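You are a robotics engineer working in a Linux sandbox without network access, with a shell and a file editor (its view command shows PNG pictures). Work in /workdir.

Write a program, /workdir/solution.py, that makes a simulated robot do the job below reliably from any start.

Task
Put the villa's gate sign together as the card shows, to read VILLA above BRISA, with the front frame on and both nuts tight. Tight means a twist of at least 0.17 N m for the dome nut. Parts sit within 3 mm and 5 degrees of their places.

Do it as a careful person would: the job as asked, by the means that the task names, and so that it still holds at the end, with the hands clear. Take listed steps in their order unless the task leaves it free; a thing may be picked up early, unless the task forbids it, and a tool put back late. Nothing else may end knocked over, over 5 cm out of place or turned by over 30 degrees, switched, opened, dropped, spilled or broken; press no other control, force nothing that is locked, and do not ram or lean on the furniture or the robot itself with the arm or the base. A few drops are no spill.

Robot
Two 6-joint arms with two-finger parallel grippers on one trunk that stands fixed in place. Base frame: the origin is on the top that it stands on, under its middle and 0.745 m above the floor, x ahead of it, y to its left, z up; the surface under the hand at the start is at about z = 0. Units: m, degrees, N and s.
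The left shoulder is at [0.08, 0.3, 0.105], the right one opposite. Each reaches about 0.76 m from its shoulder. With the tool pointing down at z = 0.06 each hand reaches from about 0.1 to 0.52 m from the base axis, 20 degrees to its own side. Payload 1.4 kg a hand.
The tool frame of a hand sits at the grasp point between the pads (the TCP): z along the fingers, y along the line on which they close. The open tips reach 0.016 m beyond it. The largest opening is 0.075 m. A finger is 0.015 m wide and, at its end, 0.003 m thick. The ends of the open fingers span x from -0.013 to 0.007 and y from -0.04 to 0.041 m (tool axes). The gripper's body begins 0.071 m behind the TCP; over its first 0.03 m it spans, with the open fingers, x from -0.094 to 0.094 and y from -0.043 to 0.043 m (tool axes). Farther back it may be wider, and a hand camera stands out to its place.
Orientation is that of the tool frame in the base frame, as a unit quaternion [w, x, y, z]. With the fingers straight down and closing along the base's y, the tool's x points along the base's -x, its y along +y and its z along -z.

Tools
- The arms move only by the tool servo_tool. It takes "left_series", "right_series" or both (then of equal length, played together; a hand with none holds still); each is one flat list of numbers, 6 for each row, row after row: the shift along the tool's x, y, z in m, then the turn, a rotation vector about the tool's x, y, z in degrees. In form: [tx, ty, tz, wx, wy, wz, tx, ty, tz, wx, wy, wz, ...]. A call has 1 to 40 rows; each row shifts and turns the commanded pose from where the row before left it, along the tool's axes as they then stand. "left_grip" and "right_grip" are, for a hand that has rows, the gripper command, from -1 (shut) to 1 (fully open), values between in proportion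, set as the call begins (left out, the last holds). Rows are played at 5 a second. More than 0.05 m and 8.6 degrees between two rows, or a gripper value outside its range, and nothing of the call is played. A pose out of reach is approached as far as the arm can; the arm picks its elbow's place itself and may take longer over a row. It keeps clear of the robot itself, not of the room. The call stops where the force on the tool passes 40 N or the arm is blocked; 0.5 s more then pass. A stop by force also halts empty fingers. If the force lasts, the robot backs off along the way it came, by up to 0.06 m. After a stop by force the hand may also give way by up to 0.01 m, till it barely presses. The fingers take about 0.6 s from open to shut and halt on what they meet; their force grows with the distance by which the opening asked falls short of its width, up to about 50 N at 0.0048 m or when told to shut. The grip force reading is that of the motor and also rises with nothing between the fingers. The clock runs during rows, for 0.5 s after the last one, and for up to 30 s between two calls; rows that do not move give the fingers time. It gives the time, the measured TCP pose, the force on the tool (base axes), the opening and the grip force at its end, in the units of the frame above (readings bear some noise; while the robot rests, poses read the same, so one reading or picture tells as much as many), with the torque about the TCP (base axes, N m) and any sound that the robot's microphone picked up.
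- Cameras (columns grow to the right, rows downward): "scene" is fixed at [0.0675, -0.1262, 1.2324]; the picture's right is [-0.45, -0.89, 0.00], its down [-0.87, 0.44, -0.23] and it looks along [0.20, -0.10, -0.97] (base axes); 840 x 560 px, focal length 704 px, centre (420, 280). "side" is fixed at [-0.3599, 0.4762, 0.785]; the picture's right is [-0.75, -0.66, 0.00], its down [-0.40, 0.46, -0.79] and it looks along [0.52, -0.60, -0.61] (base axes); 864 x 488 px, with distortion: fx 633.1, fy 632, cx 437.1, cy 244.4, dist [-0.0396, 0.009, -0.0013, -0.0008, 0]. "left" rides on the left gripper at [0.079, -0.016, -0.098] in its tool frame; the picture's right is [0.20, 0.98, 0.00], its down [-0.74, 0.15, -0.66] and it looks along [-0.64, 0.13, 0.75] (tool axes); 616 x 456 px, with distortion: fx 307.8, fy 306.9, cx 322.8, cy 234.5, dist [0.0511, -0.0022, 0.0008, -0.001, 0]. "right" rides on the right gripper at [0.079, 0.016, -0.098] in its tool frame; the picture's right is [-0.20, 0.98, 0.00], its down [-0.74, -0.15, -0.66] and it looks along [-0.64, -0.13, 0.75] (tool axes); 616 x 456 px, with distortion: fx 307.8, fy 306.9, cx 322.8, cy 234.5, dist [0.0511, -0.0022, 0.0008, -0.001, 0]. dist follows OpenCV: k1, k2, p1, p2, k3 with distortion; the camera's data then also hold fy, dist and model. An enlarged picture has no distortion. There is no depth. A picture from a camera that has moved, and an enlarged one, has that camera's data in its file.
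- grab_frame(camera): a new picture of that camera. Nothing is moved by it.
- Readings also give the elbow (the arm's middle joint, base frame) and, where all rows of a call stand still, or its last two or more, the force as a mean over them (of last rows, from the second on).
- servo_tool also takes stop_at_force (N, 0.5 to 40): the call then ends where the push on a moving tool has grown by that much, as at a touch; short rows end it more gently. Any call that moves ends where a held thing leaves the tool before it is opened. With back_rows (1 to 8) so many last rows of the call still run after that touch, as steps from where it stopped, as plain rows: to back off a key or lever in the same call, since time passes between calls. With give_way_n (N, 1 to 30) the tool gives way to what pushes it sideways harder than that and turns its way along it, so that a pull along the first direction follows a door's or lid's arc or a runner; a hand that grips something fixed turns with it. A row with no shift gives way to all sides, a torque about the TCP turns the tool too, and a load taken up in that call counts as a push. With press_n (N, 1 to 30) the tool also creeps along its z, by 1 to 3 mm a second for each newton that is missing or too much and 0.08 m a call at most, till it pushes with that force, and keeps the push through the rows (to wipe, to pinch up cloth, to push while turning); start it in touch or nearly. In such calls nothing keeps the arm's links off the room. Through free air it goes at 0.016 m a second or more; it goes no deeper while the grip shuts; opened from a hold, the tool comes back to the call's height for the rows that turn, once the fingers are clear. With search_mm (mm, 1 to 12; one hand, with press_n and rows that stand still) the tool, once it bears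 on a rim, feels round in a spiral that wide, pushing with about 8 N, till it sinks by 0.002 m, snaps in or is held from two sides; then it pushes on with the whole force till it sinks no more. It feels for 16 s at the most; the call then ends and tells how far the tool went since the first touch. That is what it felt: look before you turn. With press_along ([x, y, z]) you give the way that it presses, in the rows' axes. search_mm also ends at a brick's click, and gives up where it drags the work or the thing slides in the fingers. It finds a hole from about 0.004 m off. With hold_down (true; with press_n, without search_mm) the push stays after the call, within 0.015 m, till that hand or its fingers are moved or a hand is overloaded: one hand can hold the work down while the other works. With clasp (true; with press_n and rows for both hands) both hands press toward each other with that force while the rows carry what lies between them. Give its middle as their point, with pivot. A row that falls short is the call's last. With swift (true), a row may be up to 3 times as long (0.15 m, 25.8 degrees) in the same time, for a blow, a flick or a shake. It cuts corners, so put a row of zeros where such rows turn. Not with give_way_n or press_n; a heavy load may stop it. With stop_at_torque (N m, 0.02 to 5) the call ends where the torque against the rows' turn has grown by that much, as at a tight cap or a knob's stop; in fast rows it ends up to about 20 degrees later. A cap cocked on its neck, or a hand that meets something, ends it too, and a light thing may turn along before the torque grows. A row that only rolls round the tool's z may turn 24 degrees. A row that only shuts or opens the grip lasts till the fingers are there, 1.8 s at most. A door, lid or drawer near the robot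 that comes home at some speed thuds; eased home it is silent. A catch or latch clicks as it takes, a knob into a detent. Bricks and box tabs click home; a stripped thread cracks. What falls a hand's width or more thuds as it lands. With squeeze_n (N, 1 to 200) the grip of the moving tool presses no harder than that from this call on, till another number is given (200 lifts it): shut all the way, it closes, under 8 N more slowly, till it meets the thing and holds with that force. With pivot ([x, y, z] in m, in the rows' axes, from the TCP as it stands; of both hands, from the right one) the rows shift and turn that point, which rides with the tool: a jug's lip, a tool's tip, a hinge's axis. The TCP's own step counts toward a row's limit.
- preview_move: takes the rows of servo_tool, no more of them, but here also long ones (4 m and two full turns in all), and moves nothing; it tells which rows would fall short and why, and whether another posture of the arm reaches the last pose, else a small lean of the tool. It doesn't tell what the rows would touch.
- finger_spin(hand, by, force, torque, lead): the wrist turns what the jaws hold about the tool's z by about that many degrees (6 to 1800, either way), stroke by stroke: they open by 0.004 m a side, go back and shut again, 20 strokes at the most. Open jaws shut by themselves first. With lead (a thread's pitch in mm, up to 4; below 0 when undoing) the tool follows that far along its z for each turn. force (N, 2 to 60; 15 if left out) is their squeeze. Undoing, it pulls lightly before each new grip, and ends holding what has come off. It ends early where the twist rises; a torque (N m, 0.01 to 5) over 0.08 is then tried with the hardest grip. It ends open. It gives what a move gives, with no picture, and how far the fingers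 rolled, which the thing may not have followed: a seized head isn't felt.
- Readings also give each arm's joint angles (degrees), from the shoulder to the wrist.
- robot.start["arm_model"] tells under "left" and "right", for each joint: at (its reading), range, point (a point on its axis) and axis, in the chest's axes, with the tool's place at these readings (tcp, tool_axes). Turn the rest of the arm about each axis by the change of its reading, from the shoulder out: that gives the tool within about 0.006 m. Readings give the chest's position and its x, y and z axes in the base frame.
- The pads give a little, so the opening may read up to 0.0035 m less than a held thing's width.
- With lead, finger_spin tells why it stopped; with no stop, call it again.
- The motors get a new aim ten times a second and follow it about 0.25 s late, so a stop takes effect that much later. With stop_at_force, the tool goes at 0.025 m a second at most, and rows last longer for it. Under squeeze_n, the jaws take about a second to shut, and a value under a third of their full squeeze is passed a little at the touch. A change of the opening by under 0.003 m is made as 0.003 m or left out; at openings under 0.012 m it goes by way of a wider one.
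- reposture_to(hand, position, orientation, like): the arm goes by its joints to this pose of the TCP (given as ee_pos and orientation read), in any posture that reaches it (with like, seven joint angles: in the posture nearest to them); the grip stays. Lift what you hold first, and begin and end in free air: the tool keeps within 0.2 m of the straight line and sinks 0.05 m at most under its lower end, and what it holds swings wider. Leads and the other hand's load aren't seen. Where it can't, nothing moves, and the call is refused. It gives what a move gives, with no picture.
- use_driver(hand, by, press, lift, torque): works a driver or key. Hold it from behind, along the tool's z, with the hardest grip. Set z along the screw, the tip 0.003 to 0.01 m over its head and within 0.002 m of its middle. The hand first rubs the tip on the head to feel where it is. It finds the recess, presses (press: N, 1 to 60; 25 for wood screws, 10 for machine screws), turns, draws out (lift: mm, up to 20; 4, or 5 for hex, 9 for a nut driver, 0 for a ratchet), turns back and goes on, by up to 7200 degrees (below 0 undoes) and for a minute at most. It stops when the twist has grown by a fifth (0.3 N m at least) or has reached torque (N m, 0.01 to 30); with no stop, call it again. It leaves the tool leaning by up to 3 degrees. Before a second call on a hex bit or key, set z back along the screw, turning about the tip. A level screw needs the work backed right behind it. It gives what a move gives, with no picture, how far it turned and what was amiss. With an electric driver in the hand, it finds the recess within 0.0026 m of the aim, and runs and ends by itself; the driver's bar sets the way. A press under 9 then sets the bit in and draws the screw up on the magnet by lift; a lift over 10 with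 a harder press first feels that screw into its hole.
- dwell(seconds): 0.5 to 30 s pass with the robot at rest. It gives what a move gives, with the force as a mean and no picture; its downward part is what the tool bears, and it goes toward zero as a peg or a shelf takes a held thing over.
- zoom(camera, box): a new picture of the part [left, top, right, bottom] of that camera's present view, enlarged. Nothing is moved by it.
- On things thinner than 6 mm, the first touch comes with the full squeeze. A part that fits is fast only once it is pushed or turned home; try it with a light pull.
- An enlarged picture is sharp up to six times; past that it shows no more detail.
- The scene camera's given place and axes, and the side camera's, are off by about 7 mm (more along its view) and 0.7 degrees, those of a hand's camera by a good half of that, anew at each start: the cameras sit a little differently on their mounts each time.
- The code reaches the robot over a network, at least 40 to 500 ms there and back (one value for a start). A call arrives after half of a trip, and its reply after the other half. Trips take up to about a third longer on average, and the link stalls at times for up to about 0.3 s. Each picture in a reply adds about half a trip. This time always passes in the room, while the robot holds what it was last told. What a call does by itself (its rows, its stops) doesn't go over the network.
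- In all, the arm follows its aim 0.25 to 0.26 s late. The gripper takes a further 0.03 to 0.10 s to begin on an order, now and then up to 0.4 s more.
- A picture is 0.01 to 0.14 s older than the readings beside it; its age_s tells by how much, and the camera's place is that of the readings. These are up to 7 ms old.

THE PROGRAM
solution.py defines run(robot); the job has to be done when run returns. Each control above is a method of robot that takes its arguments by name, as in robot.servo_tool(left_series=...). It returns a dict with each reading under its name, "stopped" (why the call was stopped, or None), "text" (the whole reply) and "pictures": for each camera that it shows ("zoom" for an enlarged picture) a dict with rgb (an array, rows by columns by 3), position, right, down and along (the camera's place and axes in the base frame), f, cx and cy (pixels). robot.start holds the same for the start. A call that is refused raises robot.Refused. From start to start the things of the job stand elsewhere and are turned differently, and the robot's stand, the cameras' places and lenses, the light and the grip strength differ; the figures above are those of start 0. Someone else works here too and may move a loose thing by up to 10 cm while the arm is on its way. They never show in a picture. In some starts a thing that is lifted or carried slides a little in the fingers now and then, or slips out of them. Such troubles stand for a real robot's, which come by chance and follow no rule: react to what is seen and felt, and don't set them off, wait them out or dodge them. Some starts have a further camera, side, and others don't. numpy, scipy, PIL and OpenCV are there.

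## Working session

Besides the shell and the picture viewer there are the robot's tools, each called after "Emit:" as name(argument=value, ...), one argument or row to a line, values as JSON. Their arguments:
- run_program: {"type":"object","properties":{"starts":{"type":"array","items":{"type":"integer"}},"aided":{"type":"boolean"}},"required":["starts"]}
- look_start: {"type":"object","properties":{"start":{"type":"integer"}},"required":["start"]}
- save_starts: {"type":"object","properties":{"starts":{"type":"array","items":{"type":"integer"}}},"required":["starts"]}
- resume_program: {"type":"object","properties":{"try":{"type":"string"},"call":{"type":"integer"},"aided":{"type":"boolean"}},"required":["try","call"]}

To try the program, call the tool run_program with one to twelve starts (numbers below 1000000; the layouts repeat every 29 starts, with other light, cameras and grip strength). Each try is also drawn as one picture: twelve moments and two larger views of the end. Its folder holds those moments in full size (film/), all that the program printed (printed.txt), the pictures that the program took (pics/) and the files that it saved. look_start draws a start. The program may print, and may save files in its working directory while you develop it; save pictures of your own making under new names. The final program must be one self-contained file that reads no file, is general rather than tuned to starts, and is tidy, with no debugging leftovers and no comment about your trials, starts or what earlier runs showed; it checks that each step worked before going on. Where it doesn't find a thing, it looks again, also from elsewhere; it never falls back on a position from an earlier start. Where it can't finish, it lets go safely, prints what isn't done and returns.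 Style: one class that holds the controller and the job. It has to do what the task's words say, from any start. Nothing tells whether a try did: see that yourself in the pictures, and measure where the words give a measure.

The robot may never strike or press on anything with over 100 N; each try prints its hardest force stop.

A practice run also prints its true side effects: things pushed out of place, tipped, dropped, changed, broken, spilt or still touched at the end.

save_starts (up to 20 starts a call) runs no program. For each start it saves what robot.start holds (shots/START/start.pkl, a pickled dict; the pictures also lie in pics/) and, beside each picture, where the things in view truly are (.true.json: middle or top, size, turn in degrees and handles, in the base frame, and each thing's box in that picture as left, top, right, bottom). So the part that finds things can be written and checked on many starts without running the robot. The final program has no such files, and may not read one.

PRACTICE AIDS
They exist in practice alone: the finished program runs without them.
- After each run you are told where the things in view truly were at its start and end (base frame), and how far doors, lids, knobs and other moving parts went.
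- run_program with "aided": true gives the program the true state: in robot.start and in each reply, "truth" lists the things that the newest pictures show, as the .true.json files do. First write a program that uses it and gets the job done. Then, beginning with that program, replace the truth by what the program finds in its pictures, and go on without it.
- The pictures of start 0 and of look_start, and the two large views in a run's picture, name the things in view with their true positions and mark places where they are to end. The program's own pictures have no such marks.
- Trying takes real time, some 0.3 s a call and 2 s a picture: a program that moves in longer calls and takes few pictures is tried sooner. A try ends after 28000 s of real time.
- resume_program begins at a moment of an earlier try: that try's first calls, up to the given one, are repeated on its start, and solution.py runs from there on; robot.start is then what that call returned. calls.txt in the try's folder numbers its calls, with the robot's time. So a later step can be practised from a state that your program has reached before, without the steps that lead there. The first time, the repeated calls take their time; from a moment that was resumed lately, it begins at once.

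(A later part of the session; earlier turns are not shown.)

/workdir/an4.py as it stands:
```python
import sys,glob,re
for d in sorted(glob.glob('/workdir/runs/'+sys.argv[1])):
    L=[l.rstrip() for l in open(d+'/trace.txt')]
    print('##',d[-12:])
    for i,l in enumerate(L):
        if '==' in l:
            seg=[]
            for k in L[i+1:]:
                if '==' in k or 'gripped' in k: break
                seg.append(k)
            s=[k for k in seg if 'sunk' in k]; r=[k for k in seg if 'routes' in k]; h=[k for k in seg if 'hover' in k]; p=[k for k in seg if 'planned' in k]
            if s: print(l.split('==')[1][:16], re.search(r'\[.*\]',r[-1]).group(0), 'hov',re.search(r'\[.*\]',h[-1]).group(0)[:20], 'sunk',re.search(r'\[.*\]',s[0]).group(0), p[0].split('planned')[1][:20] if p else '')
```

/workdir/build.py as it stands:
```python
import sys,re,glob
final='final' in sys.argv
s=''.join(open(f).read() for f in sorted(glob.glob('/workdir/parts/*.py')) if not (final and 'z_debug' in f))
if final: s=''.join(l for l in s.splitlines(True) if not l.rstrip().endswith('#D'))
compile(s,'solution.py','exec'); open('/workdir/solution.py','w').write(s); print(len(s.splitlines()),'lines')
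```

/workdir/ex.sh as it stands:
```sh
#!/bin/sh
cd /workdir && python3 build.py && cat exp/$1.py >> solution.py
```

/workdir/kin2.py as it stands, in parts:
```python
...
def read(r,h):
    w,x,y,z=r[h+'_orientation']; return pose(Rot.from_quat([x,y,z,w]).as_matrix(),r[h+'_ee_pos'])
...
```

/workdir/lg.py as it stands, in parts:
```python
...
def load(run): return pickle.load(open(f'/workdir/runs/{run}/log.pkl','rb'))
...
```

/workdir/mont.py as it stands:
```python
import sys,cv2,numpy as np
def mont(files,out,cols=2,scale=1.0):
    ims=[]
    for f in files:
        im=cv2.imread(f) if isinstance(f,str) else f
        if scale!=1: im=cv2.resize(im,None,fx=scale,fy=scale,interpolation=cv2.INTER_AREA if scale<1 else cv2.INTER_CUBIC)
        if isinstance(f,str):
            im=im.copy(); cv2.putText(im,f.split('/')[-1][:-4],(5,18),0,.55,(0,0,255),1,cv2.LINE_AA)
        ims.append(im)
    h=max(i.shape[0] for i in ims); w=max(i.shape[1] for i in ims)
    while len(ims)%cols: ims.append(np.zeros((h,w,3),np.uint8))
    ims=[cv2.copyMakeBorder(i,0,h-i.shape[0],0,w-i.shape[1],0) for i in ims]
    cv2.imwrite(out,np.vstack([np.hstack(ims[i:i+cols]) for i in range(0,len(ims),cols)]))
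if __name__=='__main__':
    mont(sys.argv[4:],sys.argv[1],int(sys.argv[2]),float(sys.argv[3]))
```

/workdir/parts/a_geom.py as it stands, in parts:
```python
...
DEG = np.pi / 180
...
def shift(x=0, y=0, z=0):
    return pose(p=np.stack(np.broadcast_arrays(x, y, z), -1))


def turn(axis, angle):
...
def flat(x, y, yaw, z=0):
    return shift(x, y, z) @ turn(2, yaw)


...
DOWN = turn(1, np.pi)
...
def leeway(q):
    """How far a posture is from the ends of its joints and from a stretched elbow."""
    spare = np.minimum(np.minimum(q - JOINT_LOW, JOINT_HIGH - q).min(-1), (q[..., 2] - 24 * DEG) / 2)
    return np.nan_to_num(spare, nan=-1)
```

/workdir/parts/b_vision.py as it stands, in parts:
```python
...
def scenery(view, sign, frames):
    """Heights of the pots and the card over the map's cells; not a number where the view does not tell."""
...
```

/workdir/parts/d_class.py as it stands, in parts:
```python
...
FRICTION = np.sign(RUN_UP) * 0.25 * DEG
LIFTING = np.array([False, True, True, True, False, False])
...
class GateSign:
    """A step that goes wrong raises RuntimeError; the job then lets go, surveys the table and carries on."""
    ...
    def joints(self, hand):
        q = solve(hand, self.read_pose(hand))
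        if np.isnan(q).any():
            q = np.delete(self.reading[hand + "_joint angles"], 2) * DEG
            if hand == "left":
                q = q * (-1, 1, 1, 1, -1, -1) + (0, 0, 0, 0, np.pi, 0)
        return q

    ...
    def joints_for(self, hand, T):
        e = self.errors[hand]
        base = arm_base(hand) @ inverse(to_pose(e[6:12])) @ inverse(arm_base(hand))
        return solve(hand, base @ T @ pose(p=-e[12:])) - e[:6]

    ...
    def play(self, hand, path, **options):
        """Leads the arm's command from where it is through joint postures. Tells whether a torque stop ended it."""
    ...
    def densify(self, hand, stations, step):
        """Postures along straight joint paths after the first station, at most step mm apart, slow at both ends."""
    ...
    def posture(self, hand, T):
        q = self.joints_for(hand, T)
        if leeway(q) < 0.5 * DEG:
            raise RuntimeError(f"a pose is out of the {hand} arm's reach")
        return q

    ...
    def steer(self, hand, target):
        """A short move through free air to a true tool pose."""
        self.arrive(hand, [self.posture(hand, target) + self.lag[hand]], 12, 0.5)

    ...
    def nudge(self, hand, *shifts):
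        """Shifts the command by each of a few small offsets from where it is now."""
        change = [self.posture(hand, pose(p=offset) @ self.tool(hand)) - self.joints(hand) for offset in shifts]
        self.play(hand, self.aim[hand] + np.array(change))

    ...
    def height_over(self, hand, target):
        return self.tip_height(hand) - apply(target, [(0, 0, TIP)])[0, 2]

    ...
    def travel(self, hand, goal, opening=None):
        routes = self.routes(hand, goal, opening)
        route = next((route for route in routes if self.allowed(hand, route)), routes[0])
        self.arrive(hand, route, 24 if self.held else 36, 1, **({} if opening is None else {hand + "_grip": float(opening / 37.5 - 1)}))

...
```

```bash
cd /workdir && python3 an4.py '030*' | cut -c1-190 | head -90
```

```text
## /030_start14
 tile V at [ 382 [ 18.  17.  99.  65.  91. 107.] hov [ 0.98 -0.25 -0.09 - sunk [ 0.5  -1.16  1.46  0.32  0.    0.39]  [-0.56  0.08 -0.03 
 tile A at [ 82. [-77.  16. 100.  76. 112. 111.] hov [-0.43 -0.55  0.61 - sunk [-0.4  -0.26  0.02  0.05  0.08 -0.14]  [-0.62  0.07  0.71 
 tile S at [435. [-27.  40.  64.  77.  82. -65.] hov [-0.14  0.04 -1.42   sunk [-0.62  0.18 -1.18 -0.04 -0.01 -0.08]  [-0.02  0.05  3.27 
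 tile S at [342. [-33.  28.  84.  72.  89.  -0.] hov [-0.51  0.41 -0.69 - sunk [ 0.26  0.39  0.1  -0.02  0.14 -0.26]  [ 1.3  -0.02  0.9  
 tile I at [275. [ 14.   4. 115.  65.  88.  21.] hov [-0.35 -0.29  0.68   sunk [-0.31 -0.54  0.69  0.37  0.11 -0.17]  [ 0.08 -0.91 -0.04 
 tile I at [277. [ 17.  -4. 122.  59.  91.  23.] hov [ 0.59 -0.13  0.46 - sunk [-0.88  0.13 -0.02 -0.17 -0.14 -0.15]  [ 0.08  0.81  0.72 
 tile I at [ 255 [-40.  -5. 123.  66.  89.  81.] hov [ 0.24  0.44 -1.27 - sunk [ 0.05  0.44  0.12 -0.18 -0.15 -0.06]  [-0.02  0.02  1.24 
 tile R at [ 464 [ 30.  41.  62.  78.  91. -84.] hov [ 0.13  0.52  1.15 - sunk [-0.61  0.14  0.27 -0.06 -0.1  -0.31]  [-0.26  0.1   1.46 
 tile B at [   9 [45.  0. 90. 85. 90.  0.] hov [ 0.5  -0.4   0.26 - sunk [ 2.15 -0.43 -5.49 -0.19 -0.04 -0.12] 
 tile B at [   9 [-89. -24. 137.  61. 112.  69.] hov [ 0.11  0.35 -0.58 - sunk [ 0.45  0.39 -0.71 -0.22  0.   -0.02]  [ 0.53 -0.01  0.2  
 tile A at [277. [ -6.   2. 117.  65.  89.  17.] hov [ 0.85  0.06 -0.48   sunk [ 0.52 -0.01  0.79  0.42  0.06 -0.21]  [-0.48 -0.01  1.97 
 tile A at [284. [-18.  -4. 122.  64.  96.  74.] hov [ 0.75 -0.15 -0.2    sunk [ 0.73 -0.23  0.51  0.15  0.21 -0.04]  [ 0.27 -0.   -0.33 
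 tile L at [368. [ 44.  37.  69.  75.  91. -45.] hov [-0.17  0.43 -0.18   sunk [-0.75  0.29  0.13  0.    0.27 -0.09]  [ 0.22  0.07  1.85 
 tile L at [446. [ 34.  48.  49.  77.  86. -34.] hov [-0.06 -0.23 -0.16 - sunk [ 0.09  0.05  1.94 -0.16  0.17 -0.05]  [-0.14 -0.1  -0.6  
 tile L at [ 346 [25. 17. 99. 65. 91. 85.] hov [ 0.36  0.52  0.27 - sunk [-0.11 -0.13  0.5   0.02 -0.13  0.14]  [-0.14  0.1   0.46 
## /030_start20
 tile A at [ 85. [ 95.  -9. 126.  60.  89. -35.] hov [-0.82 -1.12 -0.59 - sunk [-0.21  0.23  0.64 -0.13  0.15 -0.24]  [-0.2  -0.04 -0.35 
 tile A at [ 228 [-70.  31.  77.  68.  90.  33.] hov [-0.29 -0.22 -1.21 - sunk [-0.47  1.07  2.14  0.02  0.21 -0.05]  [-2.21  0.06 -0.88 
 tile L at [281. [ 35.   9. 108.  60.  89.  44.] hov [ 0.36  0.14 -0.15 - sunk [ 1.18  0.2   0.5  -0.02 -0.07 -0.11]  [-0.08  0.04  1.85 
 tile S at [490. [ 13.  34.  74.  69.  89. -86.] hov [ 0.09 -1.03  0.24 - sunk [-0.68 -0.1  -0.46  0.16 -0.01 -0.03]  [0.01 0.04 0.55 0.1
 tile L at [ 270 [-72.  46.  52.  78.  90. 106.] hov [ 0.23  0.66 -2.13 - sunk [ 0.27 -2.36  3.12  0.21 -0.18 -0.04]  [ 0.61  0.04 -0.34 
 tile B at [387. [ 35.  33.  75.  69.  89. -18.] hov [ 1.01  0.56  0.11 - sunk [-1.29  0.09  0.5  -0.1   0.03  0.08]  [-0.01  0.    2.57 
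 tile R at [ 108 [-84. -18. 131.  58.  96.  47.] hov [-0.48 -0.05  0.38   sunk [ 0.05 -0.03 -0.53 -0.07 -0.07 -0.09]  [-1.12  0.02  0.56 
 tile I at [ 156 [-42.  -3. 126.  69.  94. -14.] hov [-0.59  0.51  0.72 - sunk [ 0.44  0.42  0.14 -0.04 -0.16 -0.07]  [ 0.02  1.6   0.37 
 tile I at [197. [-52.  -8. 125.  60.  90.   7.] hov [ 0.66 -0.13  0.02 - sunk [ 0.44  0.05  1.97 -0.1   0.15  0.01]  [-0.22  0.02 -0.24 
 tile V at [332. [-54.  40.  63.  67.  87. -28.] hov [-1.03  0.62 -0.49 - sunk [ 1.73  1.27  2.27 -0.24  0.34  0.02]  [-0.44 -0.01 -0.29 
 tile I at [ 162 [  1.   8. 126.  76.  92.  -5.] hov [ 0.06 -1.01 -0.58   sunk [ 0.93 -1.38  0.31 -0.14 -0.06  0.19]  [-1.53  0.01 -0.36 
 tile I at [255. [ 45.  -9. 126.  60.  89. -76.] hov [ 0.17  0.72  0.92 - sunk [-0.45 -0.59  0.01  0.09 -0.04 -0.11]  [-0.29  0.01  0.81 
 frame None at [ [ 22.  47.  51.  79.  81. 100.] hov [-0.78  0.66  2.     sunk [-1.   -0.98  3.62  0.52 -0.17 -0.18]  [-0.75  0.03 -0.19 
 frame None at [ [-59.  22.  92.  63.  90. -31.] hov [-0.85 -0.05 -1.26   sunk [-1.21  0.13 -1.11  0.27 -0.07 -0.01]  [-0.04  0.1  -0.32 
 nut None at [45 [ 9. 28. 83. 66. 90. 84.] hov [ 0.12  0.49 -0.63   sunk [-0.79  0.63  1.34  0.13 -0.21  0.07]  [ 0.01  0.11  1.8  
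 nut None at [49 [-11.  34.  75.  69.  90.  93.] hov [ 0.77  0.81 -2.57 - sunk [ 0.96  0.53 -1.03 -0.12 -0.02 -0.26]  [-0.01  0.09  1.74 
## /030_start27
 tile A at [129. [ 87.  32.  76.  68.  90. -84.] hov [-0.73 -0.12 -0.36 - sunk [-1.   -0.52 -0.11 -0.02  0.17 -0.21]  [ 0.55  0.1   1.87 
 tile A at [472. [-12.  36.  70.  67.  86. -30.] hov [-0.07  0.37 -1.46   sunk [-0.67  0.62  0.33  0.26  0.08 -0.16]  [-0.36  0.05  0.38 
 tile L at [245. [ 18. -14. 129.  68.  98. 109.] hov [-0.29 -0.22 -0.17   sunk [-0.43  0.29 -0.46 -0.06  0.15  0.03]  [-1.02  0.05  0.34 
 tile S at [499. [ -19.   53.   43.   82.   98. -109.] hov [-0.26 -0.06  1.25 - sunk [-1.13  0.2   3.05 -0.16  0.1  -0.05]  [-0.13  0.03 -0.47 
 tile I at [ 355 [16. 17. 98. 61. 90. 41.] hov [-0.69  0.8  -0.19   sunk [-0.35  0.61 -1.1  -0.01 -0.06 -0.21]  [ 0.78  0.15 -0.21 
 tile R at [ 189 [ 46.  -9. 126.  59.  90.   2.] hov [-1.2  -0.05  0.72 - sunk [-0.09 -0.21 -0.05 -0.26 -0.11 -0.23]  [-0.82  0.15  0.64 
 tile L at [ 265 [ 26.   1. 117.  58.  90.   0.] hov [-0.51  0.07 -0.5    sunk [-0.65 -0.42 -0.43 -0.05 -0.09 -0.36]  [-0.35 -0.09  0.42 
 tile L at [ 285 [ 40.   2. 114.  58.  82. -80.] hov [ 0.05 -0.07  0.78   sunk [-0.42 -0.1   0.69  0.    0.09  0.02]  [ 0.02  0.09 -0.11 
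 tile I at [455. [ 31.  42.  58.  70.  84. -51.] hov [-0.79 -0.45 -0.73   sunk [-0.51  0.5   1.07 -0.2   0.09 -0.17]  [ 0.83  0.11 -0.88 
 tile V at [ 360 [ -3.   2. 114.  51. 104.  58.] hov [-0.88 -0.16 -1.14 - sunk [ 0.2  -0.07  0.33  0.28  0.13 -0.37]  [ 0.63  0.09 -0.05 
 tile B at [426. [ 14.  13. 107.  38.  67. -47.] hov [ 0.07  0.88 -0.36   sunk [-0.65  0.62  0.72  0.11 -0.08 -0.08]  [ 0.07  0.94  0.93 
 tile B at [375. [  6.  14. 103.  64.  90.  92.] hov [ 0.17  0.1  -0.35 - sunk [ 0.65  0.11 -0.07  0.17 -0.23 -0.13]  [0.03 0.05 0.52 0.3
 frame None at [ [ 3. 46. 51. 79. 91. 98.] hov [ 0.69  0.58  1.48 - sunk [ 1.37 -0.36  2.47  0.29 -0.13 -0.4 ]  [ 0.76  0.12 -0.5  
 nut None at [33 [-14.   4. 115.  61.  91.  87.] hov [ 0.19  0.05 -0.76 - sunk [ 0.47 -0.48 -0.13 -0.17 -0.21  0.16]  [-0.18  0.25  1.78 
 nut None at [47 [-28.  42.  61.  77.  91. 103.] hov [-0.47  1.11 -1.22 - sunk [-0.01  0.08  0.81 -0.01 -0.23 -0.03]  [ 0.56  0.78  0.22 
 nut None at [22 [ 63.   2. 116.  58.  90. -86.] hov [-0.35 -0.52  0.24   sunk [-0.57  0.3  -0.79  0.05  0.   -0.22]  [ 1.71 -0.31  2.65 
## s/030_start9
 tile A at [ 222 [-61.  -6. 124.  64.  91.  84.] hov [-0.44 -0.54 -0.52 - sunk [-0.76  0.19 -0.   -0.17 -0.06 -0.04]  [ 0.74  0.03  0.95 
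 tile A at [202. [ 76.  35.  72.  74.  89. -55.] hov [ 0.57  0.08 -1.09   sunk [ 0.85  0.57 -0.49  0.2   0.18  0.07]  [ 1.44 -0.05  1.68 
 tile S at [ 358 [50. 41. 61. 71. 89. -3.] hov [-0.47 -1.26 -1.09 - sunk [-0.07 -0.92  0.61 -0.22  0.03  0.18]  [ 0.27  0.08  0.57 
 tile I at [ 332 [-36.  14. 102.  65.  91.  41.] hov [ 0.35 -0.98 -1.78   sunk [-0.83 -0.38 -0.37  0.05 -0.05  0.06]  [-0.4   0.01  1.3  
 tile R at [ 514 [ 22.  53.  41.  80.  88. -18.] hov [-0.66  0.17 -0.13   sunk [ 0.38  2.12  2.19 -0.1   0.29 -0.19]  [-1.07  0.05  3.14 
 tile R at [ 302 [ 44.  12. 104.  65.  89. -49.] hov [-0.47 -0.96  0.85   sunk [-0.21  0.27 -0.14  0.21  0.32  0.  ]  [-0.46  0.05 -0.4  
 tile R at [223. [ 55.  14. 102.  65.  89.  82.] hov [-0.4  -0.79  0.91 - sunk [-0.04 -0.85 -0.57 -0.11  0.36 -0.17]  [ 0.59  0.03  1.63 
 tile B at [397. [-24.  22.  91.  63.  89. -16.] hov [ 0.8   0.74  0.29 - sunk [ 0.13  1.22  0.92 -0.24  0.07 -0.11]  [ 0.7   0.02 -0.11 
 tile L at [ 536 [ -2.  48.  49.  77.  85. -38.] hov [ 0.58  0.35 -1.7  - sunk [ 1.31  0.44  1.76 -0.23  0.06 -0.09]  [ 0.49  2.52  3.41 
 tile L at [ 434 [-7. 22. 93. 67. 90. 79.] hov [ 0.24 -0.44  0.63 - sunk [ 0.17 -1.24  0.02 -0.26  0.21 -0.07]  [-0.43  0.09  0.3  
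 tile V at [ 240 [-21.   1. 119.  69.  91.  -9.] hov [-0.14 -0.   -0.44   sunk [ 0.41  0.39 -1.07  0.23 -0.03 -0.37]  [ 0.23 -0.01  0.71 
 tile L at [181. [-41.   7. 121.  79.  86.  11.] hov [ 0.94 -0.27  0.31 - sunk [ 0.4  -0.17 -0.38 -0.09  0.11 -0.39]  [-1.41 -0.09 -0.57 
 tile L at [ 288 [57. 38. 66. 76. 89. -6.] hov [ 0.75 -0.91  0.36 - sunk [ 0.86 -0.58 -0.17 -0.1   0.05  0.03]  [-0.63  0.08 -1.03 
 tile I at [585. [-14.  56.  37.  78.  71. -55.] hov [ 0.29  0.1  -0.61 - sunk [-1.41 -0.61 -0.72 -0.07  0.09 -0.1 ]  [ 0.04 -0.25  1.26 
 tile I at [ 284 [57. 37. 68. 76. 89. -6.] hov [ 0.55  0.42 -0.8  - sunk [ 0.6   1.3  -0.65  0.1   0.32 -0.03]  [-1.01  0.07  1.5  
 frame None at [ [ -9.  44.  58.  79.  98. -99.] hov [ 0.16  0.7  -0.17 - sunk [-1.09  1.06  0.36 -0.18 -0.02 -0.25]  [-0.11 -0.04 -0.87 
 nut None at [45 [ 30.  45.  58.  75.  80. 102.] hov [ 0.3   0.24 -1.69 - sunk [ 0.29 -0.31  0.66 -0.05  0.23 -0.27]  [ 0.38  0.01  1.68 
 nut None at [ 3 [ -9.   7. 112.  63.  90.  93.] hov [ 0.13 -0.82  1.1  - sunk [-0.69  0.12 -0.5  -0.09  0.14 -0.25]  [-0.12  1.12  1.94 
 nut None at [54 [-28.  57.  35.  72.  91.   2.] hov [ 0.78  0.99  2.   - sunk [ 2.55  1.83  4.35 -0.1   0.51 -0.02]  [ 1.23 -0.96  1.44 
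 nut None at [25 [51. 17. 99. 65. 89. 93.] hov [ 0.83 -0.03  0.49 - sunk [ 0.64 -0.08  0.67  0.26 -0.13  0.03]  [ 1.19  0.31  0.37 
```

```bash
cd /workdir && python3 mont.py view/a.png 3 1 runs/030_start9/n0123.jpg runs/030_start9/n0126.jpg runs/030_start9/n0400.jpg runs/030_start20/n0337.jpg runs/030_start20/n0344.jpg runs/030_start20/n0427.jpg; grep -E "^(49[0-5]|47[0-9]|48[0-9]) " runs/030_start20/trace.txt | grep seen | cut -c1-150
```

```text
481 669s [331] seen sign None [326.41 237.57  -8.57   0.15  -0.19 -89.85] share 0.91 399 letter 1.00 1.00
482 669s [332] seen nut None [468.36 343.48   0.83   0.    -0.     0.  ] share 0.40 27 letter 1.00 1.00
483 669s [333] seen nut None [498.49 253.3   -0.08  -0.     0.    -0.  ] share 0.88 60 letter 1.00 1.00
489 680s [334] seen nut None [468.31 343.52   0.83   0.    -0.     0.  ] share 0.41 28 letter 1.00 1.00
```

View /workdir/view/a.png

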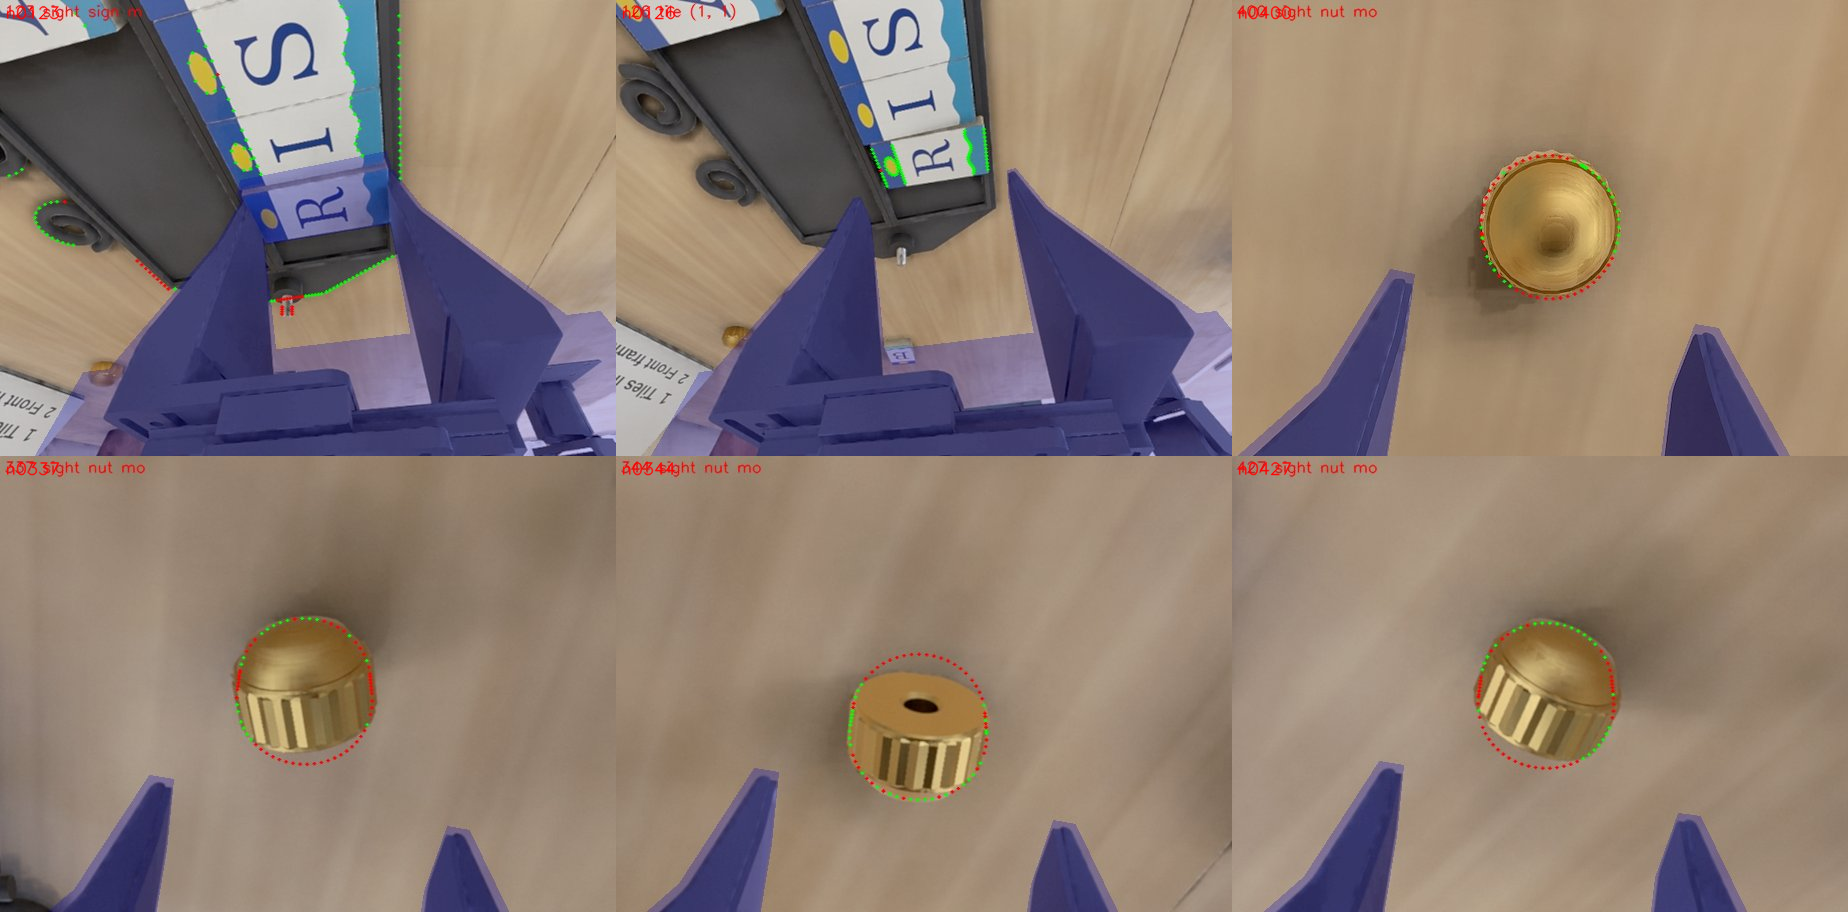

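```bash
cd /workdir && cat > exp/x12.py <<'E'

def run(robot):
    g = GateSign(robot); hand='right'; g.scenery[:]=0
    for r in (480, 400, 250):
        T = flat(60+r*np.cos(.3), -300+r*np.sin(.3), 1.2, 90) @ DOWN @ turn(1,0.0)
        if not leeway(g.joints_for(hand,T))>.05: T=flat(60+(r-20)*np.cos(.3), -300+(r-20)*np.sin(.3), 1.6, 90) @ DOWN
        g.travel(hand, g.posture(hand, shift(z=30)@T))
        print('r',r,np.round(g.joints(hand)/DEG))
        for step in (4,1.5,8):
            E=[];F=[];H=[]
            for k in range(6):
                g.steer(hand, shift(z=15)@T); H.append(g.height_over(hand,T)-15)
                goal = np.where(LIFTING, g.posture(hand, T) + g.lag[hand], g.aim[hand] + FRICTION)
                g.play(hand, g.densify(hand, [np.where(LIFTING, g.aim[hand], goal), goal], step)); e=g.height_over(hand,T); E.append(e)
                n={4:1,1.5:4,8:8}[step]
                g.nudge(hand,*[(0,0,-4*(i+1)/n) for i in range(n)]); F.append(g.height_over(hand,T)-e+4)
            print('step',step,'hover',np.array(H),'sink',np.array(E),'nudge',n,np.array(F))
E
./ex.sh x12
```

```text
1593 lines
```

Emit:
run_program(
  starts=[9],
)

```text
start 9: the program crashed; ended at 0 s after 0 calls; force stops 0; side effects: none; picture: runs/031_start9/film.png
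truly, at the start (base frame, m): letter tile middle [0.221, -0.378, 0.005], turned -15.0 degrees; letter tile middle [0.565, 0.211, 0.005], turned -46.0 degrees; letter tile middle [0.517, -0.328, 0.005], turned 123.0 degrees; letter tile middle [0.161, 0.23, 0.005], turned 128.0 degrees; letter tile middle [0.204, -0.484, 0.005], turned 33.0 degrees; letter tile middle [0.378, 0.148, 0.005], turned -8.0 degrees; letter tile middle [0.495, -0.127, 0.005], turned -143.0 degrees; letter tile middle [0.314, -0.454, 0.005], turned -79.0 degrees; letter tile middle [0.339, 0.038, 0.005], turned -130.0 degrees; letter tile middle [0.182, 0.076, 0.005], turned 129.0 degrees; front frame middle [0.498, -0.45, 0.017], turned -93.0 degrees; dome nut middle [0.524, 0.048, 0.009], turned 60.0 degrees; dome nut middle [0.434, 0.005, 0.009], turned -26.0 degrees; clay flower pot middle [0.435, 0.35, 0.043], turned -90.0 degrees; sign back middle [0.334, -0.15, 0.013], turned -90.0 degrees; frame rest middle [0.498, -0.45, 0.007], turned -93.0 degrees
truly, at the end (base frame, m): letter tile middle [0.221, -0.378, 0.005], turned -15.0 degrees; letter tile middle [0.565, 0.211, 0.005], turned -46.0 degrees; letter tile middle [0.517, -0.328, 0.005], turned 123.0 degrees; letter tile middle [0.161, 0.23, 0.005], turned 128.0 degrees; letter tile middle [0.204, -0.484, 0.005], turned 33.0 degrees; letter tile middle [0.378, 0.148, 0.005], turned -8.0 degrees; letter tile middle [0.495, -0.127, 0.005], turned -143.0 degrees; letter tile middle [0.314, -0.454, 0.005], turned -79.0 degrees; letter tile middle [0.339, 0.038, 0.005], turned -130.0 degrees; letter tile middle [0.182, 0.076, 0.005], turned 129.0 degrees; front frame middle [0.498, -0.45, 0.017], turned -93.0 degrees; dome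 nut middle [0.524, 0.048, 0.009], turned 60.0 degrees; dome nut middle [0.434, 0.005, 0.009], turned -26.0 degrees; clay flower pot middle [0.435, 0.35, 0.043], turned -90.0 degrees; sign back middle [0.334, -0.15, 0.013], turned -90.0 degrees; frame rest middle [0.498, -0.45, 0.007], turned -93.0 degrees
Traceback (most recent call last):
  File "solution.py", line 1600, in run
    g.travel(hand, g.posture(hand, shift(z=30)@T))
                   ~~~~~~~~~^^^^^^^^^^^^^^^^^^^^^
  File "solution.py", line 730, in posture
    raise RuntimeError(f"a pose is out of the {hand} arm's reach")
RuntimeError: a pose is out of the right arm's reach
```

```bash
cd /workdir && sed -i 's/for r in (480, 400, 250)/for r in (485, 400, 250)/; s/1.2, 90) @ DOWN @ turn(1,0.0)/1.5, 62) @ DOWN/; s/1.6, 90) @ DOWN/1.6, 62) @ DOWN/; s/shift(z=30)@T/shift(z=15)@T/; s/g = GateSign(robot); hand/g = GateSign.__new__(GateSign); _init(g, Fake(robot)); hand/' exp/x12.py && cat >> exp/x12.py <<'E'
class Fake:
    def __init__(s, r): s.r=r; s.start={**pickle.load(open('/workdir/runs/030_start9/first.pkl','rb')), **{k:v for k,v in r.start.items() if k!='pictures'}}
    def __getattr__(s,k): return getattr(s.r,k)
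E
./ex.sh x12; head -3 runs/030_start9/calls.txt
```

```text
1593 lines
1 0.3 s preview_move
2 7.7 s servo_tool
3 8.0 s zoom
```

Emit:
resume_program(
  try="030_start9",
  call=1,
)

```text
start 9: the program crashed; ended at 1 s after 0 calls; force stops 0; side effects: none; picture: runs/032_start9/film.png
truly, at the start (base frame, m): letter tile middle [0.221, -0.378, 0.005], turned -15.0 degrees; letter tile middle [0.565, 0.211, 0.005], turned -46.0 degrees; letter tile middle [0.517, -0.328, 0.005], turned 123.0 degrees; letter tile middle [0.161, 0.23, 0.005], turned 128.0 degrees; letter tile middle [0.204, -0.484, 0.005], turned 33.0 degrees; letter tile middle [0.378, 0.148, 0.005], turned -8.0 degrees; letter tile middle [0.495, -0.127, 0.005], turned -143.0 degrees; letter tile middle [0.314, -0.454, 0.005], turned -79.0 degrees; letter tile middle [0.339, 0.038, 0.005], turned -130.0 degrees; letter tile middle [0.182, 0.076, 0.005], turned 129.0 degrees; front frame middle [0.498, -0.45, 0.017], turned -93.0 degrees; dome nut middle [0.524, 0.048, 0.009], turned 60.0 degrees; dome nut middle [0.434, 0.005, 0.009], turned -26.0 degrees; clay flower pot middle [0.435, 0.35, 0.043], turned -90.0 degrees; sign back middle [0.334, -0.15, 0.013], turned -90.0 degrees; frame rest middle [0.498, -0.45, 0.007], turned -93.0 degrees
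truly, at the end (base frame, m): letter tile middle [0.221, -0.378, 0.005], turned -15.0 degrees; letter tile middle [0.565, 0.211, 0.005], turned -46.0 degrees; letter tile middle [0.517, -0.328, 0.005], turned 123.0 degrees; letter tile middle [0.161, 0.23, 0.005], turned 128.0 degrees; letter tile middle [0.204, -0.484, 0.005], turned 33.0 degrees; letter tile middle [0.378, 0.148, 0.005], turned -8.0 degrees; letter tile middle [0.495, -0.127, 0.005], turned -143.0 degrees; letter tile middle [0.314, -0.454, 0.005], turned -79.0 degrees; letter tile middle [0.339, 0.038, 0.005], turned -130.0 degrees; letter tile middle [0.182, 0.076, 0.005], turned 129.0 degrees; front frame middle [0.498, -0.45, 0.017], turned -93.0 degrees; dome nut middle [0.524, 0.048, 0.009], turned 60.0 degrees; dome nut middle [0.434, 0.005, 0.009], turned -26.0 degrees; clay flower pot middle [0.435, 0.35, 0.043], turned -90.0 degrees; sign back middle [0.334, -0.15, 0.013], turned -90.0 degrees; frame rest middle [0.498, -0.45, 0.007], turned -93.0 degrees
Traceback (most recent call last):
  File "solution.py", line 1600, in run
    g.travel(hand, g.posture(hand, shift(z=15)@T))
                   ~~~~~~~~~^^^^^^^^^^^^^^^^^^^^^
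  File "solution.py", line 730, in posture
    raise RuntimeError(f"a pose is out of the {hand} arm's reach")
RuntimeError: a pose is out of the right arm's reach
```

```bash
cd /workdir && python3 - <<'E'
s=open('exp/x12.py').read()
a=s.index("        T = flat("); b=s.index("        g.travel(")
s=s[:a]+"        T = max((flat(60+r*np.cos(.3), -300+r*np.sin(.3), y, 62) @ DOWN for y in np.arange(0,6.3,.3)), key=lambda T: leeway(g.joints_for(hand,shift(z=15)@T)))\n"+s[b:]
open('exp/x12.py','w').write(s)
E
./ex.sh x12
```

```text
1593 lines
```

Emit:
resume_program(
  try="030_start9",
  call=1,
)

```text
start 9: the program ran to its end; ended at 434 s after 168 calls; force stops 0; side effects: none; picture: runs/033_start9/film.png
truly, at the start (base frame, m): letter tile middle [0.221, -0.378, 0.005], turned -15.0 degrees; letter tile middle [0.565, 0.211, 0.005], turned -46.0 degrees; letter tile middle [0.517, -0.328, 0.005], turned 123.0 degrees; letter tile middle [0.161, 0.23, 0.005], turned 128.0 degrees; letter tile middle [0.204, -0.484, 0.005], turned 33.0 degrees; letter tile middle [0.378, 0.148, 0.005], turned -8.0 degrees; letter tile middle [0.495, -0.127, 0.005], turned -143.0 degrees; letter tile middle [0.314, -0.454, 0.005], turned -79.0 degrees; letter tile middle [0.339, 0.038, 0.005], turned -130.0 degrees; letter tile middle [0.182, 0.076, 0.005], turned 129.0 degrees; front frame middle [0.498, -0.45, 0.017], turned -93.0 degrees; dome nut middle [0.524, 0.048, 0.009], turned 60.0 degrees; dome nut middle [0.434, 0.005, 0.009], turned -26.0 degrees; clay flower pot middle [0.435, 0.35, 0.043], turned -90.0 degrees; sign back middle [0.334, -0.15, 0.013], turned -90.0 degrees; frame rest middle [0.498, -0.45, 0.007], turned -93.0 degrees
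truly, at the end (base frame, m): letter tile middle [0.221, -0.378, 0.005], turned -15.0 degrees; letter tile middle [0.565, 0.211, 0.005], turned -46.0 degrees; letter tile middle [0.517, -0.328, 0.005], turned 123.0 degrees; letter tile middle [0.161, 0.23, 0.005], turned 128.0 degrees; letter tile middle [0.204, -0.484, 0.005], turned 33.0 degrees; letter tile middle [0.378, 0.148, 0.005], turned -8.0 degrees; letter tile middle [0.495, -0.127, 0.005], turned -143.0 degrees; letter tile middle [0.314, -0.454, 0.005], turned -79.0 degrees; letter tile middle [0.339, 0.038, 0.005], turned -130.0 degrees; letter tile middle [0.182, 0.076, 0.005], turned 129.0 degrees; front frame middle [0.498, -0.45, 0.017], turned -93.0 degrees; dome nut middle [0.524, 0.048, 0.009], turned 60.0 degrees; dome nut middle [0.434, 0.005, 0.009], turned -26.0 degrees; sign back middle [0.334, -0.15, 0.013], turned -90.0 degrees; clay flower pot middle [0.435, 0.35, 0.043], turned -90.0 degrees; frame rest middle [0.498, -0.45, 0.007], turned -93.0 degrees
r 485 [ 13.  48.  47.  85.  90. 115.]
step 4 hover [ 1.7 -1.  -1.1 -0.9  0.   1.4] sink [-3.4 -2.9 -3.4 -4.3 -2.2 -4. ] nudge 1 [ 0.4  0.1 -1.3 -0.4 -0.4  2. ]
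step 1.5 hover [-0.5  0.8  0.6 -2.5  1.3  0.9] sink [-2.4 -2.  -4.4  0.1 -4.4 -6.4] nudge 4 [ 0.6 -1.3 -1.1 -2.6 -0.7  0.2]
step 8 hover [ 0.  -0.7 -0.2  1.3 -2.4  2. ] sink [-4.  -5.3 -5.  -5.2 -2.3 -1.9] nudge 8 [ 3.5 -1.   4.  -1.6 -0.9 -0.5]
r 400 [ 24.  27.  81.  72.  90. -96.]
step 4 hover [-0.6  0.   0.4 -0.2 -0.3 -1. ] sink [ 0.2  1.  -0.1 -0.4  1.3  1.9] nudge 1 [ 0.1  0.1  0.5 -0.4 -0.9 -0.3]
step 1.5 hover [ 0.9  0.3  1.  -1.1 -0.8  0.5] sink [ 0.3  0.2 -0.8 -0.5  0.2  0.5] nudge 4 [ 0.1 -0.8  1.2  0.5 -1.  -1. ]
step 8 hover [-1.  -0.1  2.  -1.8 -0.5  0.8] sink [ 1.1 -0.6  0.  -1.9 -0.3  0.3] nudge 8 [-0.   1.1 -0.1  0.2 -0.2  0.1]
r 250 [ 26.   1. 114.  65.  91. -59.]
step 4 hover [-0.6  0.1  0.   0.1  1.  -0.4] sink [-0.3  0.7  0.2 -0.6 -0.5  0.3] nudge 1 [ 0.1 -1.2  1.   0.5 -0.2 -0.5]
step 1.5 hover [ 0.5 -0.9 -0.7  0.9 -0.3 -0.1] sink [-0.4  1.1  0.9  0.2  1.2  0.5] nudge 4 [-0.3 -1.3  0.1 -0.3 -0.4  0.1]
step 8 hover [ 0.3  0.8  1.  -0.1  0.5  0.2] sink [0.4 0.8 0.8 1.4 0.2 1.3] nudge 8 [ 0.6 -0.7 -0.3 -1.5 -0.7 -1.8]
```

```bash
cd /workdir && grep -E "^[0-9]{1,2} " runs/030_start14/trace.txt | grep -v " lag " | cut -c1-140 | head -70; ls runs/030_start14/pics | grep png | head -60 | tr '\n' ' '
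```

```text
0 0s routes left [142.  15.  72.  82.  90.   0.] worst 65
3 7s [1] fingers left [ 0.92 -2.32  1.12  0.16  0.14 -0.02] 0.93 93
3 7s routes right [-142.   15.   72.   82.   90.    0.] worst 64
6 15s [2] fingers right [ 1.79 -2.59 -1.16  0.34 -0.07 -0.04] 0.95 95
8 15s [3] seen sign None [224.    -6.73  -5.04   0.09  -0.74 -90.27] share 0.96 209 letter 1.00 1.00
9 15s [4] seen frame on rest None [ 387.72 -307.26    7.42    0.81   -0.5   -83.21] share 0.59 183 letter 1.00 1.00
10 15s [5] seen tile L [369.21 -54.8   -4.23  -0.25   0.14 -91.52] share 0.96 94 letter 0.94 0.23
11 15s [6] seen tile B [   9.32  100.44   -6.87    0.38   -0.82 -157.61] share 0.95 93 letter 0.94 0.15
12 15s [7] seen tile I [276.89 374.02  -7.99   0.04  -0.19 -95.05] share 0.96 94 letter 0.94 0.72
13 15s [8] seen tile V [ 383.29 -157.35   -3.4     0.13    0.42   91.28] share 0.95 93 letter 0.93 0.66
14 15s [9] seen tile A [278.72 286.08  -6.28  -0.25   0.75 159.23] share 0.97 95 letter 0.89 0.58
15 15s [10] seen tile S [437.33  85.35  -6.49   0.07  -0.42  39.89] share 0.94 92 letter 0.90 0.31
16 15s [11] seen tile L [447.99 -54.17  -4.66   0.28   0.03  69.04] share 0.99 97 letter 0.94 0.25
17 15s [12] seen tile R [ 465.39 -129.34   -3.04   -0.57   -0.04  -66.08] share 0.94 92 letter 0.93 0.20
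18 15s [13] seen tile A [ 82.71 -23.58  -7.7   -0.12   0.31 175.75] share 0.98 96 letter 0.89 0.59
19 15s [14] seen tile V [ 79.12 -70.52  -4.74   0.05   0.03  -4.24] share 0.41 40 letter -0.15 0.04
20 15s [15] seen tile R [409.16 -52.7    9.91   0.08  -0.11  99.49] share 0.14 14 letter 0.20 0.02
21 15s [16] seen tile I [324.11 370.9  -10.15   0.13   0.04  84.92] share 0.41 40 letter -0.04 0.01
22 15s [17] seen tile V [ 335.7  -158.3    -0.93    0.45   -0.38  -88.64] share 0.40 39 letter 0.04 0.04
23 15s [18] seen tile I [261.48 241.26  -3.39   0.56   0.01 -20.59] share 0.39 38 letter 0.03 0.02
24 15s [19] seen tile V [ 419.35 -148.49   -2.28    0.09    0.3   111.49] share 0.23 23 letter 0.12 0.08
25 15s [20] seen tile I [283.4  325.98  13.57   0.25   0.    -1.93] share 0.21 21 letter -0.12 0.04
26 15s [21] seen nut None [345.16 187.38  -0.23   0.    -0.     0.  ] share 0.82 56 letter 1.00 1.00
27 15s [22] seen nut None [398.66  16.02   0.37  -0.    -0.    -0.  ] share 0.81 55 letter 1.00 1.00
27 15s routes left [75.  0. 90. 85. 90.  0.] worst 0
29 33s routes right [-75.   0.  90.  85.  90.   0.] worst 0
33 38s [23] seen tile V [ 79.13 -70.54  -4.59   0.06   0.03  -4.2 ] share 0.41 40 letter -0.11 0.04
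34 38s [24] seen tile R [410.03 -52.81   7.04   0.05  -0.09  98.15] share 0.16 16 letter 0.20 0.00
35 38s [25] seen tile I [324.16 370.99 -10.33   0.1    0.02  84.93] share 0.40 39 letter -0.07 0.02
36 38s [26] seen tile V [ 335.6  -158.3    -0.6     0.47   -0.38  -88.63] share 0.41 40 letter 0.09 0.07
37 38s [27] seen tile I [261.4  241.13  -3.04   0.58   0.02 -20.59] share 0.40 39 letter 0.04 0.02
38 38s [28] seen tile V [ 418.46 -148.65    0.1     0.07   -0.13  112.1 ] share 0.21 21 letter 0.13 0.07
39 38s [29] seen tile R [294.6  330.12  -2.5    0.26   0.08 -19.86] share 0.24 24 letter 0.00 0.00
39 38s routes left [30.  0. 90. 85. 90.  0.] worst 0
41 47s routes right [-30.   0.  90.  85.  90.   0.] worst 0
45 51s [30] seen tile V [ 79.11 -70.57  -4.2    0.05   0.03  -4.22] share 0.41 40 letter -0.06 0.04
46 51s [31] seen tile I [324.2  371.07 -10.51   0.1    0.04  84.92] share 0.41 40 letter -0.08 0.02
47 51s [32] seen tile S [412.33 -51.95   0.75  -0.03   0.02  99.81] share 0.16 16 letter 0.19 0.00
48 51s [33] seen tile V [ 335.73 -158.29   -1.05    0.48   -0.4   -88.63] share 0.41 40 letter 0.03 0.01
49 51s [34] seen tile I [261.45 241.22  -3.29   0.61   0.01 -20.61] share 0.41 40 letter 0.04 0.03
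50 51s [35] seen tile R [294.66 329.99  -2.31   0.41   0.12 -20.12] share 0.20 20 letter 0.02 0.01
51 51s [36] seen tile V [ 419.63 -148.28   -3.26   -0.01    0.06  110.93] share 0.20 20 letter 0.12 0.09
51 51s routes right [-142.   15.   72.   82.   90.    0.] worst 0
53 62s routes left [115.   0.  90.  85.  90.   0.] worst 0
56 67s routes left [75.  0. 90. 85. 90.  0.] worst 0
59 73s routes left [35.  0. 90. 85. 90.  0.] worst 0
62 78s routes left [-5.  0. 90. 85. 90.  0.] worst 0
66 83s [37] seen tile L [403.76 -17.26  -3.15   1.96  -3.94  71.57] share 0.40 25 letter 0.46 0.21
66 83s routes left [-45.   0.  90.  85.  90.   0.] worst 0
70 89s [38] seen tile L [440.07 -27.16 -19.99   4.23  -0.65  67.64] share 0.84 82 letter 0.93 0.22
71 89s [39] seen tile I [ 359.8  -112.86   -6.04    9.92    1.25   91.6 ] share 0.85 41 letter 0.42 0.38
72 89s [40] seen tile V [399.11 -16.61  -7.29   4.09  -4.89  96.8 ] share 0.20 20 letter 0.20 0.05
73 89s [41] seen tile on sign L [360.23 -24.61 -15.29   1.36   5.14 -93.03] share 0.92 90 letter 0.94 0.25
73 89s routes left [142.  15.  72.  82.  90.   0.] worst 0
75 100s routes right [-115.    0.   90.   85.   90.    0.] worst 0
78 104s routes right [-75.   0.  90.  85.  90.   0.] worst 0
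81 109s routes right [-35.   0.  90.  85.  90.   0.] worst 0
84 114s routes right [ 5.  0. 90. 85. 90.  0.] worst 0
88 120s [42] seen tile I [ 331.23 -160.24   -4.68   -1.89   -2.63  -89.52] share 0.41 40 letter -0.01 0.00
89 120s [43] seen tile L [ 633.51   76.13   -1.2   -13.29   -1.44 -179.09] share 0.28 27 letter 0.09 0.02
90 120s [44] seen tile A [ 632.62   51.37   -0.18  -13.33   -1.57 -179.24] share 0.26 25 letter 0.04 0.01
90 120s routes right [45.  0. 90. 85. 90.  0.] worst 0
94 127s [45] seen tile A [ 677.18  111.47    1.1    -3.65   -0.94 -179.55] share 0.28 27 letter 0.05 0.01
95 127s [46] seen tile R [ 680.44   57.5     0.32   -3.31   -1.21 -179.93] share 0.27 26 letter 0.07 0.02
95 127s [47] survey: missing {'I': 1}
95 127s == tile V at [ 382. -157.    0.   91.] right cost 2.1 grasp 58 0.0 to (0, 0)
95 127s routes right [  5.  17.  94.  69.  90. -55.] worst 0
98 134s [49] sight frame moved [-3.61 -1.93 -0.93 -1.09 -1.66 -0.03] 0.69 168
98 134s routes right [61. 26. 82. 73. 91.  1.] worst 0
000_left.png 000_right.png 000_scene.png 000_side.png 004_zoom.png 008_zoom.png 009_zoom.png 010_zoom.png 011_zoom.png 012_zoom.png 013_zoom.png 014_zoom.png 016_zoom.png 017_zoom.png 018_zoom.png 019_zoom.png 020_zoom.png 021_zoom.png 022_zoom.png 023_zoom.png 024_zoom.png 025_zoom.png 026_zoom.png 028_zoom.png 029_zoom.png 030_zoom.png 031_zoom.png 037_zoom.png 039_zoom.png 040_zoom.png 041_zoom.png 042_zoom.png 043_zoom.png 044_zoom.png 045_zoom.png 051_zoom.png 052_zoom.png 054_zoom.png 055_zoom.png 056_zoom.png 057_zoom.png 058_zoom.png 059_zoom.png 066_zoom.png 070_zoom.png 074_zoom.png 078_zoom.png 079_zoom.png 083_zoom.png 084_zoom.png 085_zoom.png 086_zoom.png 087_zoom.png 093_zoom.png 097_zoom.png 1004_zoom.png 1007_zoom.png 1010_zoom.png 1013_zoom.png 1014_zoom.png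 
```

```bash
cd /workdir/runs/030_start14/pics && ls | grep -E "^(09|10|11)[0-9]_zoom.png" | tr '\n' ' '; python3 ../../../mont.py ../../../view/a.png 3 0.8 009_zoom.png 037_zoom.png 051_zoom.png 093_zoom.png 097_zoom.png $(ls | grep -E "^1[01][0-9]_zoom.png" | head -2) 066_zoom.png 070_zoom.png
```

```text
093_zoom.png 097_zoom.png 101_zoom.png 104_zoom.png 105_zoom.png 107_zoom.png 108_zoom.png 111_zoom.png 112_zoom.png 114_zoom.png 117_zoom.png 
```

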